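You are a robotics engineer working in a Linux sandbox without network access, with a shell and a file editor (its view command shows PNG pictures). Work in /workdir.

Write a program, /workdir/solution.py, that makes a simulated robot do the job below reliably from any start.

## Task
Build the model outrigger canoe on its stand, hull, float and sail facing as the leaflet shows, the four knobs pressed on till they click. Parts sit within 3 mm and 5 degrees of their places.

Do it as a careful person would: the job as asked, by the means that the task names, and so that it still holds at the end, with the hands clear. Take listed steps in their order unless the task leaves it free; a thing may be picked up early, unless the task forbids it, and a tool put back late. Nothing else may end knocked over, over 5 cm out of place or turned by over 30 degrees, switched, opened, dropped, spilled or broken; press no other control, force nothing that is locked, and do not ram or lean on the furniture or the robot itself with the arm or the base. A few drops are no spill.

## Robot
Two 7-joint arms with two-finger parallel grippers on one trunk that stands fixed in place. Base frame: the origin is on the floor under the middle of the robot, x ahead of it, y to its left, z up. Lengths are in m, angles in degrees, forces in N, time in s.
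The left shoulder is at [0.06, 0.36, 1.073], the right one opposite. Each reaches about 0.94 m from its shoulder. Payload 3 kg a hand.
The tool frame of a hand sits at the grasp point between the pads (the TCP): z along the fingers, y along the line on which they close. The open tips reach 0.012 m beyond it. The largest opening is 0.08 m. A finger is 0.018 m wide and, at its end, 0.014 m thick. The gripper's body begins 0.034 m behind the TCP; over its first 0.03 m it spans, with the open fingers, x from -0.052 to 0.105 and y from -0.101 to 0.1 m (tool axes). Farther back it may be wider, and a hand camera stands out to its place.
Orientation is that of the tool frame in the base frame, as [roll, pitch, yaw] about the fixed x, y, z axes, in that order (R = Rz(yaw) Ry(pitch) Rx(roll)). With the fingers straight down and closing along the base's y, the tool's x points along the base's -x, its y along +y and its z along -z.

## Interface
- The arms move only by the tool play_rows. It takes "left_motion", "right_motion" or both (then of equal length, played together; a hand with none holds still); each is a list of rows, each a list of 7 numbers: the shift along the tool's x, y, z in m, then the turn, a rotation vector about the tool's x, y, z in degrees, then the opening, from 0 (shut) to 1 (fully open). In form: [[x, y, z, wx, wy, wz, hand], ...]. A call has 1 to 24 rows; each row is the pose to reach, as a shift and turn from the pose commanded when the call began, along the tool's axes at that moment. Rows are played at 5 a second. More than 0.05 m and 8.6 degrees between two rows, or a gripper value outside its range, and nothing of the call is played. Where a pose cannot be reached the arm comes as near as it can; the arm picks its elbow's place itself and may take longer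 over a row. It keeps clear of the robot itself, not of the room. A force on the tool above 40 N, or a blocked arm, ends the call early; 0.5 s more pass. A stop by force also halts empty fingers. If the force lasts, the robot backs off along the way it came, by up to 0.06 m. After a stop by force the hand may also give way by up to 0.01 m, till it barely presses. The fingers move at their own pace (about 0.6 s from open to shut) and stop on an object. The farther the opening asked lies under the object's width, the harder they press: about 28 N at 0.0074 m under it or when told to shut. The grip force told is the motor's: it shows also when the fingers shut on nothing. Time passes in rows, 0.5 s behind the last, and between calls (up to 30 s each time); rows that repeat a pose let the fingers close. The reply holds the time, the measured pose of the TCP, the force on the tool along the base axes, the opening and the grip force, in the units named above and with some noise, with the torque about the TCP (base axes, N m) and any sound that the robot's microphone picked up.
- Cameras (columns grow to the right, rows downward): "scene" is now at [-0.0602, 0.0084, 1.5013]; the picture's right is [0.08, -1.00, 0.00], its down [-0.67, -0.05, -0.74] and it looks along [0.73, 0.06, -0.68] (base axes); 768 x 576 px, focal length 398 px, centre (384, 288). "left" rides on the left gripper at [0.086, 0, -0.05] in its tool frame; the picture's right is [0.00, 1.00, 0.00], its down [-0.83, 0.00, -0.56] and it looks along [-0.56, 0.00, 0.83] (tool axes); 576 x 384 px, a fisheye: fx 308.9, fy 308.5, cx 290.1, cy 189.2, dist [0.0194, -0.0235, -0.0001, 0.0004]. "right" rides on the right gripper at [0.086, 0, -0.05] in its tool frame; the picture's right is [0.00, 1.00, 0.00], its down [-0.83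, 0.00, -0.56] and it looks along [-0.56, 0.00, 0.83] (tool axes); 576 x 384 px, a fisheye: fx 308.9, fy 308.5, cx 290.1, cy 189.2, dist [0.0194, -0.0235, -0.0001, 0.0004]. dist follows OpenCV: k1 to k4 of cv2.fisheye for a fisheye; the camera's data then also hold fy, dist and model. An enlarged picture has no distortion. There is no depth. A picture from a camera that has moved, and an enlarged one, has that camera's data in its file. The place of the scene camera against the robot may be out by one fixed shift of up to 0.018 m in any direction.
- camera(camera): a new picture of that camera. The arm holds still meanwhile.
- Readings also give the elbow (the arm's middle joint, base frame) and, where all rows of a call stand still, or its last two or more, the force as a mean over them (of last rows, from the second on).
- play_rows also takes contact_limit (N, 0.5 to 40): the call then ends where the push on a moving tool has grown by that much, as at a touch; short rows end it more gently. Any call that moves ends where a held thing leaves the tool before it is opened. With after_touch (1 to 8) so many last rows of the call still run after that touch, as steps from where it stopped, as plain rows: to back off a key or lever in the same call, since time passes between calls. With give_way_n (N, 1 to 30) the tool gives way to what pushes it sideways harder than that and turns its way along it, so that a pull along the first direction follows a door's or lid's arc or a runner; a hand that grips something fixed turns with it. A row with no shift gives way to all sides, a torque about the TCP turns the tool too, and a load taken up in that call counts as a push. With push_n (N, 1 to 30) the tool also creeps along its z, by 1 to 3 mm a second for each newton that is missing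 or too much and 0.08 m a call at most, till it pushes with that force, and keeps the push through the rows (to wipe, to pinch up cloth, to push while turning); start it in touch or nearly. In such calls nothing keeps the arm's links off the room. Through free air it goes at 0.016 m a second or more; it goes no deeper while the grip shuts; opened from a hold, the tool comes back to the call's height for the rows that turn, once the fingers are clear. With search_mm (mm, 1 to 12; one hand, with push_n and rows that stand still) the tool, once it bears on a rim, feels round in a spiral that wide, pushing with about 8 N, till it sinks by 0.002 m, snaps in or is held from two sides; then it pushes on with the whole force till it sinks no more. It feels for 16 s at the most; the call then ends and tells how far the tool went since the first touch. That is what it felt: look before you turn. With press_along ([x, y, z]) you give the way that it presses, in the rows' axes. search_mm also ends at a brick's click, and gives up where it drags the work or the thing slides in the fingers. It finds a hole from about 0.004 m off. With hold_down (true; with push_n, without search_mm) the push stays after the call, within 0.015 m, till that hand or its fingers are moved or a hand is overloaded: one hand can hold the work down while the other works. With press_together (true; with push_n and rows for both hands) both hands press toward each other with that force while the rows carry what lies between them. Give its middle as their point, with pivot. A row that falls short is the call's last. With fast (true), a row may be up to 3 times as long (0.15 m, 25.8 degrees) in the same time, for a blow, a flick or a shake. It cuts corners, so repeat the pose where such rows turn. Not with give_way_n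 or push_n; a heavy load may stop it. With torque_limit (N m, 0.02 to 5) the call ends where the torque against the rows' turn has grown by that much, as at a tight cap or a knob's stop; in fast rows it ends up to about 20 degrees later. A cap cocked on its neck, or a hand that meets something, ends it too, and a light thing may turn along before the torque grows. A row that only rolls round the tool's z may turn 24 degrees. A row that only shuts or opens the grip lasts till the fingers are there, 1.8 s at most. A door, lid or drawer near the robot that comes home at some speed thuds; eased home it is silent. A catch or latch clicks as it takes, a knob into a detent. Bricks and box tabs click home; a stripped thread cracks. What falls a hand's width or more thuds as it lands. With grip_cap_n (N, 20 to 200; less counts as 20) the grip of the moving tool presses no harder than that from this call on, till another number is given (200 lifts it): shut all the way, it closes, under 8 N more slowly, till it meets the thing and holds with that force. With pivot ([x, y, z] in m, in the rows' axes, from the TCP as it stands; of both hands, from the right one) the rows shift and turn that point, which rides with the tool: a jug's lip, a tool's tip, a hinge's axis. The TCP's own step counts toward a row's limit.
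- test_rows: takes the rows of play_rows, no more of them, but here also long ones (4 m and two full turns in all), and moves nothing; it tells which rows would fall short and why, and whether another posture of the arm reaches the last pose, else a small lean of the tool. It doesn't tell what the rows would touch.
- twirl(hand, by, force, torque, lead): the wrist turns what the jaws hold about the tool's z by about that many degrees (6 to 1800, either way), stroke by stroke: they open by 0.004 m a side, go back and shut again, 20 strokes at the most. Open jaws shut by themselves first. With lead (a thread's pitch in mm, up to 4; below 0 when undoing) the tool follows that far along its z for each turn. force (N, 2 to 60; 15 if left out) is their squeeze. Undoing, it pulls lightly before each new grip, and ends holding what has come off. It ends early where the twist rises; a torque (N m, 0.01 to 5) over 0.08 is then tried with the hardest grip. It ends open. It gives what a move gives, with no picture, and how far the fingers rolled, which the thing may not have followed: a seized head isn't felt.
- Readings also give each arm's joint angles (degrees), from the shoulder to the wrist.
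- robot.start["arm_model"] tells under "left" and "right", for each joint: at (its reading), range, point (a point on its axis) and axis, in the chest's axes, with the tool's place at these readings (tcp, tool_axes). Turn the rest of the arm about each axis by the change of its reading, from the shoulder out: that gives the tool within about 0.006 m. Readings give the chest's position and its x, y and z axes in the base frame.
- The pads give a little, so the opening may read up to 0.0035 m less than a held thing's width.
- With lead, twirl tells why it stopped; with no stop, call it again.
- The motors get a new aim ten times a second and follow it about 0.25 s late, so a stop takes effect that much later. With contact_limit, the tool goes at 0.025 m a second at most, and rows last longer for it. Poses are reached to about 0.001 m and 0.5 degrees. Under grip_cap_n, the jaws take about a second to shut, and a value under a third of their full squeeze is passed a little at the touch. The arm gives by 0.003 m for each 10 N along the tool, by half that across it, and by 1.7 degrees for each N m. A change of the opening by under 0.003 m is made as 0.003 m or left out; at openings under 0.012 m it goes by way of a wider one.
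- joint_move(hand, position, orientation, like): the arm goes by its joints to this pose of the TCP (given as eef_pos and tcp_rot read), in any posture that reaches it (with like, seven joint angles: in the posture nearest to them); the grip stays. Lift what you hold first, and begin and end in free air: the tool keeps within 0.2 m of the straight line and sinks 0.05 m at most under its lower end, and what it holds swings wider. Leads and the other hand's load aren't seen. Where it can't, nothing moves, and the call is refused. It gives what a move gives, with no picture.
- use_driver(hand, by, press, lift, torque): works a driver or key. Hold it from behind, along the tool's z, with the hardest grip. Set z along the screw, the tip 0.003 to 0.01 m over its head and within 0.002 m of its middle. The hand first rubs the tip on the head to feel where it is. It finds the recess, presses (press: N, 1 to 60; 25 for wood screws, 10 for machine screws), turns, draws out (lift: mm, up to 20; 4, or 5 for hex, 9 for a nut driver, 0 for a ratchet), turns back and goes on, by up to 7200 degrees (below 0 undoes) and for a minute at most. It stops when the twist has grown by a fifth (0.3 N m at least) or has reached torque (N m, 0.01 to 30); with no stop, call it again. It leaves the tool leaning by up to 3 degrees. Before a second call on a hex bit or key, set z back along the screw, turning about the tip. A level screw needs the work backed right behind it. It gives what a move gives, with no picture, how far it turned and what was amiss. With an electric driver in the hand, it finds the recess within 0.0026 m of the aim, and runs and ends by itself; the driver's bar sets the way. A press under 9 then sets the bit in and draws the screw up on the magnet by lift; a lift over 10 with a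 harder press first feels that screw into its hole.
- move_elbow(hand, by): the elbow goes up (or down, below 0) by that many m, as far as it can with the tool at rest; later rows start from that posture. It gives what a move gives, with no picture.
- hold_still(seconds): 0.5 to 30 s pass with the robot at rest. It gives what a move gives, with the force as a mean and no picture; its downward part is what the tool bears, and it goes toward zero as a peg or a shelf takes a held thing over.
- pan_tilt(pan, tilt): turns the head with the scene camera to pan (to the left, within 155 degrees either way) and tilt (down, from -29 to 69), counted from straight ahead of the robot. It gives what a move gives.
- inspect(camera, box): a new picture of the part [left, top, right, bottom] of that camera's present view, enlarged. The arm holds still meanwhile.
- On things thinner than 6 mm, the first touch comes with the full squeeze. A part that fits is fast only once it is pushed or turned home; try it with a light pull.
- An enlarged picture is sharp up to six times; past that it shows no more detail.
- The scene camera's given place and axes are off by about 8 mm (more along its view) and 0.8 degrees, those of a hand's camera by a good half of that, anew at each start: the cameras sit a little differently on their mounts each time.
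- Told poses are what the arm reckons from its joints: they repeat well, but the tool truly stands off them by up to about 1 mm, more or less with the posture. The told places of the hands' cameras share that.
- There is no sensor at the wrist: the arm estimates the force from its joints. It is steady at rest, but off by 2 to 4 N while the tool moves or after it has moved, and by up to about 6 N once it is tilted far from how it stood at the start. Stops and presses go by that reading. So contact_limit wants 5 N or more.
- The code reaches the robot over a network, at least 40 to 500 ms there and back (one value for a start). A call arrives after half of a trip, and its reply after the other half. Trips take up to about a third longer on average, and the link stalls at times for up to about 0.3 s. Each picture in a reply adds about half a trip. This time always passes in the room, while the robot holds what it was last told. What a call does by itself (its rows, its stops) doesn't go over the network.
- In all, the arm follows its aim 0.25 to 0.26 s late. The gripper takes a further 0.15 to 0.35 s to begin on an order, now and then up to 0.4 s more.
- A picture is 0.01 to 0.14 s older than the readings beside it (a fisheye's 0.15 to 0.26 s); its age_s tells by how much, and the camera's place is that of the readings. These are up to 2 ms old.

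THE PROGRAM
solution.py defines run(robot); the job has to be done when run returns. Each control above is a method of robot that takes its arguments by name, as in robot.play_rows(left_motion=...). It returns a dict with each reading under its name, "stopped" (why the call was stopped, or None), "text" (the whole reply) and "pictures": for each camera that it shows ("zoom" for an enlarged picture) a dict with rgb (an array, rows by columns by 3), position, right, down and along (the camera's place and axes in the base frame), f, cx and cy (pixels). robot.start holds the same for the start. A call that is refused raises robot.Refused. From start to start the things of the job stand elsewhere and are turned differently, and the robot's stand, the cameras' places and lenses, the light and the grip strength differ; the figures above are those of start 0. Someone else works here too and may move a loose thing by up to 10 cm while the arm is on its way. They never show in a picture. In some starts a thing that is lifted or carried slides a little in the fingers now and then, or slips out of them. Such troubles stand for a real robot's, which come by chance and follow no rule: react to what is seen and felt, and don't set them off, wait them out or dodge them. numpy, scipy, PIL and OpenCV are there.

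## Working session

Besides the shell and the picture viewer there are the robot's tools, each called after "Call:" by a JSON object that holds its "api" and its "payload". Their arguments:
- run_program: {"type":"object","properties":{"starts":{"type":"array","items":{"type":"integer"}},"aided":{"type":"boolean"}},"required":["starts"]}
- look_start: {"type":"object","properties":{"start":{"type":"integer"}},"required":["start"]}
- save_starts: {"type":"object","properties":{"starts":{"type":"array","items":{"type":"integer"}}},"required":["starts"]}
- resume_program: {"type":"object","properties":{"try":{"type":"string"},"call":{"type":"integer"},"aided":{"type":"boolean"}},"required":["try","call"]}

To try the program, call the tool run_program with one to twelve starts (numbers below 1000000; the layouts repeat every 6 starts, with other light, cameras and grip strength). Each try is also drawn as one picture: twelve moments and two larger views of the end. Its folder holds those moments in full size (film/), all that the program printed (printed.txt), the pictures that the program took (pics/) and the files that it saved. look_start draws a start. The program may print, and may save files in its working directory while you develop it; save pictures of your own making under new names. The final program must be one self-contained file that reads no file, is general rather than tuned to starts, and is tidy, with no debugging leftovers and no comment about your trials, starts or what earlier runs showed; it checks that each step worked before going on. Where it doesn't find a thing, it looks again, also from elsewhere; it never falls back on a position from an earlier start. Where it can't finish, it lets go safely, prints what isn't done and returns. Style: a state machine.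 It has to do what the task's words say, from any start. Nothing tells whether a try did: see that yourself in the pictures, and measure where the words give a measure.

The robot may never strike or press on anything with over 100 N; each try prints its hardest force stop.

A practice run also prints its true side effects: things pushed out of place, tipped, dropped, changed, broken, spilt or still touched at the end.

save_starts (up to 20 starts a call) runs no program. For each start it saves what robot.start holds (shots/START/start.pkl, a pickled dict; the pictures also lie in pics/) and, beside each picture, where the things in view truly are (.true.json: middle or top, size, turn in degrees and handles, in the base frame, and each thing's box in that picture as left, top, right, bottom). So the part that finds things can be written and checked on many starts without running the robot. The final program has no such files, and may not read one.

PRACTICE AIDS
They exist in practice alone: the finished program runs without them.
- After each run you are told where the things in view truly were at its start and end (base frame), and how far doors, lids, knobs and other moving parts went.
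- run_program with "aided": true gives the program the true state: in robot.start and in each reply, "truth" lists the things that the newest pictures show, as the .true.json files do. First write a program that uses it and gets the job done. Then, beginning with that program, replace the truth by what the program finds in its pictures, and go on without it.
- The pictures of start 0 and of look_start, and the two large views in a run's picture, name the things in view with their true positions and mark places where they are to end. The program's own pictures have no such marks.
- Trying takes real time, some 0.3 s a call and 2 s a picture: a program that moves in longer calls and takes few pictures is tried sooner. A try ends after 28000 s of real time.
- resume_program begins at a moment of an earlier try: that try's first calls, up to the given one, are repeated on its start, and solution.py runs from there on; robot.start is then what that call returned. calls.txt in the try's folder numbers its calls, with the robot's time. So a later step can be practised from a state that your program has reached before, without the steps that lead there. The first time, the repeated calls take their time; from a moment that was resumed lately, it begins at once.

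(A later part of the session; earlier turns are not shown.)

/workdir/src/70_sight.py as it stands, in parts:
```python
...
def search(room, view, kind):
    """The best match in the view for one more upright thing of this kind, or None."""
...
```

```bash
cd /workdir; f(){ grep -n -E "^==|RECOG|DROP|stopped" runs/051_start$1/log.txt | cut -c1-150; }; echo "--0"; f 0 | sed -n '8,60p' | grep -v -E "review|recover"; echo "--4"; tail -22 runs/051_start4/log.txt | head -0; f 4 | tail -8; echo "--8"; f 8 | sed -n '12,40p'
```

```text
--0
257:   RECOGNISE boom [35, 36, 37] (array([ 673.3, -392. ,  744.9]), 'lean 0', False)
306:   RECOGNISE knob [42, 43, 44, 45] (array([ 667.5, -147.6,  750.5]), 'lean 62', True)
307:== pick_aside bow cover (call 303, 109s cpu)
404:   RECOGNISE cover [55, 56, 57, 58] (array([638.9, 560.8, 763. ]), 'lean 0', False)
445:   RECOGNISE boom [63, 64, 65] (array([ 676.6, -417. ,  747.2]), 'lean 87', True)
486:   RECOGNISE seat [70, 71, 72, 73] (array([644.1, 410.4, 749.3]), 'lean 180', True)
487:== pick_aside bow cover (call 485, 199s cpu)
--4
551:== put_down bow cover (call 561, 189s cpu)
580:   RECOGNISE boom [87, 88, 89] (array([ 632.5, -378.3,  744.9]), 'lean 0', False)
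603:== recover bow cover (call 621, 1444s cpu)
606:== put_down bow cover (call 623, 1444s cpu)
623:== review bow cover (call 640, 1449s cpu)
657:   RECOGNISE knob [96, 97, 98, 99] None
691:   RECOGNISE knob [102, 103, 104, 105] None
724:   RECOGNISE knob [108, 109, 110, 111] None
--8
260:== review bow cover (call 251, 87s cpu)
295:   RECOGNISE boom [42, 43, 44, 45] (array([853.7, -98.5, 744.9]), 'lean 0', False)
368:   RECOGNISE knob [50, 51, 52, 53] None
369:== review bow cover (call 354, 122s cpu)
395:c384 709.4 play_rows r 5  [ 718.1 -245.3  836.7] yaw 34 F [ 1. -1. -1.] w 80.0 g 0 j3 35 j7 2 ey -0.45 the right forearm leant on something, up to
397:== recover bow cover (call 385, 134s cpu)
399:== review bow cover (call 386, 134s cpu)
438:   RECOGNISE knob [60, 61, 62, 63] (array([ 730.3, -240.5,  748.1]), 'lean 89', True)
504:   RECOGNISE cover [68, 69, 70, 71] (array([636.8, 519.7, 763. ]), 'lean 0', False)
519:c503 DROP right [ 755.7 -177.6  775.2] stops so far: 1
520:== recover bow cover (call 503, 174s cpu)
523:== review bow cover (call 505, 174s cpu)
559:   RECOGNISE boom [76, 77, 78, 79] (array([ 825.1, -167.7,  744.9]), 'lean 0', False)
627:   RECOGNISE seat [84, 85, 86, 87] (array([652.4, 349. , 750.6]), 'lean 78', True)
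628:== pick_aside bow cover (call 604, 206s cpu)
643:== put_down bow cover (call 617, 208s cpu)
672:   RECOGNISE seat [92, 93, 94, 95] (array([653.9, 328.8, 749.2]), 'lean 0', False)
```

```bash
cd /workdir; echo "--0 knob"; sed -n '307,335p' runs/051_start0/log.txt | grep -v "play_rows\|joint_move" | cut -c1-150;  echo "--0 seat"; sed -n '487,520p' runs/051_start0/log.txt | grep -v "play_rows\|joint_move" | cut -c1-150; echo "--4"; sed -n '590,606p' runs/051_start4/log.txt | cut -c1-170; echo "--8"; sed -n '240,260p;386,398p;510,520p' runs/051_start8/log.txt | cut -c1-230
```

```text
--0 knob
== pick_aside bow cover (call 303, 109s cpu)
c310 view 46 right f=401
   fit knob q 0.47 p 0.49 c 0.98 n 50 d [-1.71  0.46 -3.47 12.78 18.49 -1.14] at [ 671.2 -150.8  743.6] 99.1 [-29.9  21. ]
c313 view 47 right f=392
   fit knob q 0.51 p 0.63 c 0.98 n 46 d [-0.23  1.44 -1.31  3.1   1.89  4.57] at [ 671.  -149.4  743.8] 104.3 [-29.9  16.2]
c323 view 48 left f=393
   fit knob q 0.49 p 0.58 c 0.98 n 45 d [-0.55  0.32 -1.22 -3.2   3.16 -0.25] at [ 670.4 -149.   743.5] 106.1 [-27.2  18.9]
== recover bow cover (call 323, 116s cpu)
== review bow cover (call 324, 116s cpu)
--0 seat
== pick_aside bow cover (call 485, 199s cpu)
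c491 view 74 left f=414
   fit seat q 0.81 p 0.80 c 0.99 n 108 d [-0.18  0.15 -0.9  -2.51 -1.39 -0.24] at [643.9 410.5 757.5] -94.3 [ 1.6 -2.2]
c500 view 75 left f=412
   fit seat q 0.81 p 0.81 c 1.00 n 90 d [-0.92 -0.48 -1.57  2.88  1.94  0.04] at [643.  410.  757.8] -94.2 [-0.4  0.7]
c509 view 76 left f=414
   fit seat q 0.80 p 0.79 c 1.00 n 106 d [ 0.91  0.56 -0.74 -3.34 -1.47 -0.01] at [643.9 410.6 757.9] -94.3 [ 1.1 -2.6]
== recover bow cover (call 509, 204s cpu)
== review bow cover (call 510, 204s cpu)
c515 view 77 left f=285
--4
c603 view 91 left f=377
   fit seat q 0.89 p 0.88 c 1.00 n 184 d [ 0.    0.04 -0.06 -0.    0.    0.07] at [674.3 402.4 739.9] 89.4 [0. 0.]
c604 1203.1 play_rows l 2  [674.  402.4 775.9] yaw 89 F [-0.2  0.2  2.1] w 60.1 g 0 j3 3 j7 88 ey 0.39 
c605 1204.5 play_rows l 2  [674.3 402.4 763.9] yaw 90 F [-1.5  1.6  1.8] w 60.1 g 0 j3 3 j7 89 ey 0.39 
c606 1206.7 play_rows l 2  [674.3 402.4 763.9] yaw 90 F [-1.5  1.7  1.6] w 47.1 g 32 j3 3 j7 89 ey 0.39 
c607 1208.2 play_rows l 3  [675.  402.4 783.7] yaw 90 F [-0.3  0.7  0.7] w 47.1 g 32 j3 3 j7 88 ey 0.39 
c609 view 92 left f=314
   fit seat q 0.91 p 0.92 c 1.00 n 148 d [ 0.05  0.77 -0.15  0.66  0.1  -0.14] at [675.2 403.2 759.5] 89.5 [-0.1 -1.1]
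c610 1221.6 play_rows l 12  [674.5 402.6 886.7] yaw 53 F [0.  1.2 0.4] w 47.1 g 32 j3 3 j7 69 ey 0.38 
c611 1224.4 play_rows l 9  [674.8 400.8 894.1] yaw 10 F [-0.6  0.7  0.8] w 47.1 g 32 j3 -3 j7 50 ey 0.39 
c612 1226.6 play_rows l 6  [674.7 401.3 900.8] yaw -21 F [0.3 1.8 2.1] w 47.1 g 32 j3 9 j7 43 ey 0.46 
c613 1228.8 play_rows l 5  [674.3 400.8 906.1] yaw -48 F [0.7 1.6 3.7] w 47.1 g 32 j3 43 j7 74 ey 0.57 
c617 1231.3 play_rows l 5  [673.7 398.6 905.9] yaw -50 F [0.6 1.1 5.1] w 47.1 g 32 j3 53 j7 87 ey 0.58 left hand out of reach, approached as far as the arm can: row 1 (ro
== recover bow cover (call 621, 1444s cpu)
c622 1234.7 play_rows l 5  [672.3 396.7 929. ] yaw -50 F [1.  1.7 4.1] w 47.1 g 32 j3 54 j7 87 ey 0.58 left hand out of reach, approached as far as the arm can: row 4 (ro
c623 1236.2 play_rows l 3  [673.8 398.9 905.8] yaw -50 F [0.9 0.2 5.3] w 47.1 g 32 j3 52 j7 85 ey 0.58 
== put_down bow cover (call 623, 1444s cpu)
--8
c232 418.1 joint_move l   [761.1 330.9 850.2] yaw 1 F [-0.5 -0.9  0. ] w 80.0 g 0 j3 0 j7 4 ey 0.35 
c233 419.9 play_rows l 5  [761.8 338.1 850.4] yaw 38 F [-0.3  0.   1. ] w 80.0 g 0 j3 -12 j7 41 ey 0.31 
c235 view 37 left f=375
c236 424.6 play_rows l 6  [748.7 352.2 846.4] yaw 72 F [-0.9 -0.6  0.6] w 80.0 g 0 j3 -15 j7 66 ey 0.32 
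c237 426.0 joint_move l   [748.8 352.4 846.5] yaw 72 F [-0.8 -0.9  1.1] w 80.0 g 0 j3 0 j7 74 ey 0.36 
c238 428.0 play_rows l 6  [734.3 366.4 841.4] yaw 106 F [-0.2  0.3  0.8] w 80.0 g 0 j3 -1 j7 96 ey 0.36 
c239 429.1 play_rows l 2  [730.1 370.7 840.7] yaw 118 F [0.  0.7 1.9] w 80.0 g 0 j3 -2 j7 103 ey 0.36 
c241 view 38 left f=374
   RECOGNISE seat [35, 36, 37, 38] (array([751.7, 326.2, 749.2]), 'lean 0', False)
c242 440.1 play_rows l 6  [614.8 403.2 910.5] yaw 97 F [-0.4 -0.8  0.6] w 80.0 g 0 j3 -2 j7 81 ey 0.37 
c243 442.2 play_rows l 7  [544.2 464.9 969.5] yaw 55 F [-0.3 -0.6  1.7] w 80.0 g 0 j3 -4 j7 39 ey 0.38 
c244 444.4 play_rows l 7  [ 473.2  529.  1030.3] yaw 14 F [ 1.6 -1.9  2.5] w 80.0 g 0 j3 -10 j7 -6 ey 0.37 
c245 445.8 play_rows l 3  [ 450.4  549.5 1050.8] yaw -0 F [-1.5 -0.7  1. ] w 80.0 g 0 j3 -14 j7 -22 ey 0.37 
c246 448.4 play_rows r 6  [ 543.4 -196.6  948.6] yaw -1 F [ 0.3 -0.6  0.1] w 26.0 g 0 j3 -7 j7 20 ey -0.32 
c247 450.5 play_rows r 6  [ 706.1 -114.6  849. ] yaw -2 F [-0.3 -1.9 -0.1] w 26.0 g 0 j3 -4 j7 20 ey -0.26 
c248 452.7 play_rows r 3  [ 806.9 -115.9  799.4] yaw -2 F [-0.6 -1.5 -2.9] w 26.0 g 0 j3 -4 j7 19 ey -0.26 
c250 view 39 right f=398
   fit boom q 0.23 p 0.19 c -0.94 n 258 d [10.87  4.71  0.01 -0.   -0.   -0.73] at [ 816.8 -110.6  739.9] -2.6 [-0.  0.]
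== recover bow cover (call 250, 87s cpu)
c251 457.3 play_rows r 5  [ 806.1 -115.9  838.4] yaw -2 F [ 0.3 -0.4  0.5] w 26.0 g 0 j3 -4 j7 19 ey -0.26 
== review bow cover (call 251, 87s cpu)
c373 689.0 play_rows r 7  [ 629.7 -275.1  900.5] yaw -104 F [ 0.3 -1.2 -1. ] w 80.0 g 0 j3 5 j7 103 ey -0.34 
c374 690.8 play_rows r 5  [ 715.4 -281.2  827.5] yaw -109 F [-0.6 -3.  -1.6] w 80.0 g 0 j3 4 j7 104 ey -0.34 
c376 view 56 right f=357
c377 696.3 play_rows r 6  [ 635.6 -272.5  868.6] yaw -96 F [-1.6 -1.7 -1.5] w 80.0 g 0 j3 2 j7 101 ey -0.34 
c378 698.3 play_rows r 6  [ 634.9 -254.   872.6] yaw -67 F [ 0.6 -0.4 -2.2] w 80.0 g 0 j3 -2 j7 93 ey -0.32 
c379 700.2 play_rows r 6  [ 635.4 -237.7  876.5] yaw -39 F [ 0.1 -0.5 -2.7] w 80.0 g 0 j3 -9 j7 93 ey -0.30 
c380 702.0 play_rows r 5  [ 714.8 -231.   836.5] yaw -30 F [-0.4  0.3 -1.7] w 80.0 g 0 j3 -10 j7 89 ey -0.29 
c382 view 57 right f=357
c383 706.9 play_rows r 6  [ 717.2 -242.2  838.1] yaw 14 F [ 2.1 -1.  -1.3] w 80.0 g 0 j3 12 j7 41 ey -0.38 
c384 709.4 play_rows r 5  [ 718.1 -245.3  836.7] yaw 34 F [ 1. -1. -1.] w 80.0 g 0 j3 35 j7 2 ey -0.45 the right forearm leant on something, up to 49 N | hardest press of base, trunk or arm so far: 40 N | stops so far: 1 | stopped
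c385 710.9 play_rows r 3  [ 716.6 -242.8  837.5] yaw 14 F [ 1.2  0.8 -1.2] w 80.0 g 0 j3 8 j7 32 ey -0.37 hardest press of base, trunk or arm so far: 40 N | stops so far: 1
== recover bow cover (call 385, 134s cpu)
c386 712.7 play_rows r 5  [ 716.8 -242.5  877.1] yaw 14 F [ 1.   0.5 -2. ] w 80.0 g 0 j3 16 j7 28 ey -0.38 hardest press of base, trunk or arm so far: 40 N | stops so far: 1
c492 910.3 play_rows r 6  [ 590.4 -237.2  936.5] yaw 4 F [ 0.6 -1.7  0.5] w 26.0 g 0 j3 9 j7 14 ey -0.34 hardest press of base, trunk or arm so far: 40 N | stops so far: 1
c493 912.3 play_rows r 6  [ 755.8 -175.3  841.6] yaw 6 F [ 1.4 -0.4 -0.9] w 26.0 g 0 j3 6 j7 19 ey -0.31 hardest press of base, trunk or arm so far: 40 N | stops so far: 1
c494 913.4 play_rows r 2  [ 756.8 -176.5  800.3] yaw 6 F [ 1.3 -1.5 -2. ] w 26.0 g 0 j3 5 j7 20 ey -0.30 hardest press of base, trunk or arm so far: 40 N | stops so far: 1
c496 view 72 right f=534
c497 916.6 play_rows r 1  [ 756.  -177.2  780.9] yaw 8 F [ 1.   1.2 -2.6] w 26.0 g 0 j3 5 j7 18 ey -0.30 hardest press of base, trunk or arm so far: 40 N | stops so far: 1
c499 view 73 right f=500
c500 919.6 play_rows r 2  [ 756.9 -177.1  766.9] yaw 7 F [ 1.8  0.7 -1.4] w 26.0 g 0 j3 4 j7 19 ey -0.30 hardest press of base, trunk or arm so far: 40 N | stops so far: 1
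c501 920.8 play_rows r 2  [ 755.6 -177.5  755.3] yaw 8 F [ 0.  -0.9 -1.6] w 26.0 g 0 j3 4 j7 19 ey -0.30 hardest press of base, trunk or arm so far: 40 N | stops so far: 1
c502 922.4 play_rows r 2  [ 755.7 -177.8  755.3] yaw 8 F [-0.1 -0.8 -1.6] w 13.1 g 36 j3 4 j7 18 ey -0.30 hardest press of base, trunk or arm so far: 40 N | stops so far: 1
c503 DROP right [ 755.7 -177.6  775.2] stops so far: 1
== recover bow cover (call 503, 174s cpu)
```

```bash
cd /workdir; for s in 1 5; do grep -B5 DROP runs/051_start$s/log.txt | cut -c1-150; echo; done; echo "--3"; grep -n -B9 -m1 "== recover" runs/051_start3/log.txt | cut -c1-150; grep -A4 -m1 "== recover" runs/051_start3/log.txt | cut -c1-150; echo "--4 gaps"; python3 - <<'EOF'
import re,glob
t0=0
for l in open('/workdir/runs/051_start4/log.txt'):
    m=re.match(r'c(\d+) ([\d.]+) ',l)
    if m:
        t=float(m.group(2))
        if t-t0>28: print(l[:110].strip(),t-t0)
        t0=t
import numpy as np
for run in ('049','051'):
  v=[]
  for f in glob.glob(f'/workdir/runs/{run}_*/log.txt'):
    for l in open(f):
        m=re.search(r'(play_rows|joint_move) r .*j3 (-?\d+) j7 (-?\d+) ey (\S+)',l)
        if m: v.append((float(m.group(4)),int(m.group(2))))
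  v=np.array(v); print(run,len(v),'ey',np.sort(v[:,0])[:12],'j3',np.sort(v[:,1])[-12:])
EOF
```

```text
c41 59.6 play_rows l 2  [834.8 484.3 774.9] yaw 37 F [-1.8  1.1  2.2] w 19.9 g 0 j3 1 j7 28 ey 0.41 
c42 60.8 play_rows l 2  [834.8 484.3 775. ] yaw 37 F [-1.4  1.   2.1] w 8.1 g 45 j3 1 j7 29 ey 0.41 
c43 62.0 play_rows l 3  [834.9 484.3 794.2] yaw 37 F [-0.9  1.2 -1.3] w 8.1 g 45 j3 1 j7 29 ey 0.41 
c45 view 9 left f=240
   fit cover q 0.88 p 0.85 c 1.00 n 238 d [-0.28 -0.32 -0.36 -0.47  0.29 -0.11] at [803.1 459.7 759. ] 37.3 [0.3 0.5]
c46 DROP left [789. 484. 817.] stopped in row 3 (left hand): the held thing left the tool; the commanded pose i

   fit cover q 0.93 p 0.89 c 0.99 n 237 d [ 0.53 -0.16  0.18 -0.05 -0.22  0.01] at [792.2 344.2 759.8] 170.4 [-0.1  0. ]
c49 89.7 play_rows l 12  [742.3 405.6 869.3] yaw -124 F [-0.8  1.2 -0.5] w 8.1 g 45 j3 -4 j7 -130 ey 0.37 
c50 93.0 play_rows l 13  [728.4 478.5 916.4] yaw -37 F [-1.   0.4  0.7] w 8.1 g 45 j3 -22 j7 -56 ey 0.35 
c51 94.2 joint_move l   [728.  478.9 916.9] yaw -37 F [0.7 0.  1.4] w 8.1 g 45 j3 -10 j7 -51 ey 0.38 
c52 95.4 joint_move l   [728.  478.9 916.6] yaw -37 F [-0.3  1.4 -0.2] w 8.1 g 45 j3 -0 j7 -47 ey 0.40 
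c53 DROP left [723.6 509.1 921.8] stopped in row 8 (left hand): the held thing left the tool; the commanded pose i
--
c591 1028.7 play_rows l 12  [650.4 434.1 779.2] yaw -6 F [-1.2 -0.6 -1.2] w 48.0 g 45 j3 -4 j7 -17 ey 0.38 
c592 1031.6 play_rows l 11  [650.  428.7 779.8] yaw -68 F [-2.   1.7  1.1] w 48.0 g 45 j3 32 j7 -87 ey 0.50 
c593 1033.0 joint_move l   [649.8 428.7 779.2] yaw -68 F [-0.7  1.  -1.7] w 48.0 g 45 j3 19 j7 -102 ey 0.45 
c594 1034.5 joint_move l   [650.8 428.7 779.7] yaw -68 F [-3.   2.3 -2. ] w 48.0 g 45 j3 -0 j7 -115 ey 0.40 
c595 1036.0 play_rows l 4  [648.7 426.1 780.4] yaw -90 F [-2.5 -0.5 -0.1] w 39.6 g 0 j3 3 j7 -132 ey 0.42 
c596 DROP left [648.7 426.1 780.2] head pan, tilt: [5.0, 43.2]

--3
466-c470 view 74 right f=267
467-   fit boom q 0.94 p 0.93 c 0.93 n 172 d [-0.09  0.07  0.09  0.15  0.02 -0.1 ] at [ 673.7 -397.3  760.2] -89.5 [-0.3  0. ]
468-c471 787.5 play_rows r 3  [ 674.2 -398.3  760.5] yaw -90 F [-0.2  0.1  1.6] w 13.0 g 40 j3 -1 j7 85 ey -0.37 
469-c472 789.0 play_rows r 4 {'contact_limit': 8} [ 674.4 -398.5  753.5] yaw -90 F [-0.3  0.4  1.2] w 13.0 g 40 j3 -1 j7 85 ey -0.37 
470-c473 790.5 play_rows r 2  [ 674.3 -398.6  753.5] yaw -90 F [-0.5  0.3  1.3] w 21.1 g 0 j3 -1 j7 85 ey -0.37 
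471-c474 792.3 play_rows r 5  [ 674.2 -398.2  793.4] yaw -90 F [-0.5 -0.1  0.5] w 21.1 g 0 j3 -2 j7 85 ey -0.37 
472-c475 795.9 play_rows r 6  [ 677.5 -401.2  864.8] yaw -67 F [-0.3  0.2 -0.8] w 79.7 g 0 j3 -2 j7 69 ey -0.37 
473-c476 797.4 play_rows r 4  [ 679.7 -404.8  872.7] yaw -44 F [ 0.2 -1.1 -0.7] w 79.7 g 0 j3 0 j7 51 ey -0.37 
474-c478 view 75 right f=386
475:== recover bow cover (call 478, 181s cpu)
== recover bow cover (call 478, 181s cpu)
c479 809.2 play_rows r 5  [ 679.2 -404.4  912.5] yaw -44 F [ 0.  -0.7 -1.1] w 79.7 g 0 j3 1 j7 50 ey -0.37 
== review bow cover (call 479, 181s cpu)
c480 811.9 play_rows r 6  [ 485.6 -370.8 1016.1] yaw -11 F [ 1.2 -0.6 -1. ] w 79.7 g 0 j3 4 j7 9 ey -0.35 
c481 813.8 play_rows r 2  [ 420.6 -359.9 1051.2] yaw 0 F [ 1.8 -0.9  0.6] w 79.7 g 0 j3 4 j7 -2 ey -0.35 
--4 gaps
c562 1099.2 play_rows r 12  [ 681.4 -365.6  876.7] yaw 48 F [0.5 0.8 0.3] w 9.5 g 32 j3 -7 j7 -51 ey -0.35 35.5
049 2628 ey [-0.44 -0.41 -0.41 -0.41 -0.41 -0.41 -0.41 -0.41 -0.41 -0.4  -0.4  -0.4 ] j3 [18. 19. 20. 20. 20. 20. 21. 22. 28. 29. 31. 32.]
051 1135 ey [-0.45 -0.41 -0.41 -0.41 -0.41 -0.41 -0.41 -0.41 -0.41 -0.41 -0.41 -0.41] j3 [25. 25. 25. 26. 27. 28. 28. 30. 35. 35. 37. 50.]
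```

```bash
cd /workdir; ls; ls dev; wc -l src/*; cat dev/build.py; cat dev/ed.py
```

```text
dev
pics
runs
shots
solution.py
src
start0
ba.py
ba2.pkl
ba2.py
ba_sail.py
ba_sail2.py
ba_state.pkl
base.py
build.py
col.pkl
colours.pkl
data.py
dev_jm.py
ed.py
explore_common.py
fingerba.pkl
fingerba.py
fingercal.pkl
fingercal.py
hooks.py
inject.py
jm.py
kin.py
l.sh
lib.py
merits.py
miss.py
mont.py
old_fit.py
old_shapes.py
oldlib.py
pmodels.py
rect.py
rests.py
righting.py
show.py
sim.py
slides.py
src_v1
src_v2
src_v3
src_v4
src_v5_roll
src_v6
stop.py
t_load.py
t_survey.py
why.py
widths.py
x.py
x_motion.py
x_motion2.py
x_motion3.py
   103 src/10_geometry.py
   147 src/20_shapes.py
   158 src/30_parts.py
   281 src/40_fit.py
   261 src/50_arms.py
   511 src/60_room.py
   228 src/70_sight.py
   693 src/80_job.py
  2382 total
"""build.py [final] | [resume snapshot.pkl] [extra files]"""
import glob,sys,base64
text=''.join(open(f).read() for f in sorted(glob.glob('/workdir/src/*.py'))).rstrip()+'\n'
args=sys.argv[1:]
if args[:1]!=['final']:
    text+='\n\n'+open('/workdir/dev/hooks.py').read()
    for a in args:
        if a.endswith('.pkl'): text+='\n_RESUME=%r\n'%base64.b64encode(open(a,'rb').read())
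        else: text+='\n\n'+open(a).read()
open('/workdir/solution.py','w').write(text); compile(text,'solution.py','exec'); print(text.count('\n'),'lines')
def sub(f,a,b):
    s=open(f).read(); assert s.count(a)==1,(f,a,s.count(a)); open(f,'w').write(s.replace(a,b))
def between(f,a,b,new):
    s=open(f).read(); i=s.index(a); j=s.index(b,i) if b else len(s); open(f,'w').write(s[:i]+new+s[j:])
G,SH,PA,FI,AR,RO,SI,JO=['/workdir/src/'+n+'.py' for n in('10_geometry','20_shapes','30_parts','40_fit','50_arms','60_room','70_sight','80_job')]
```

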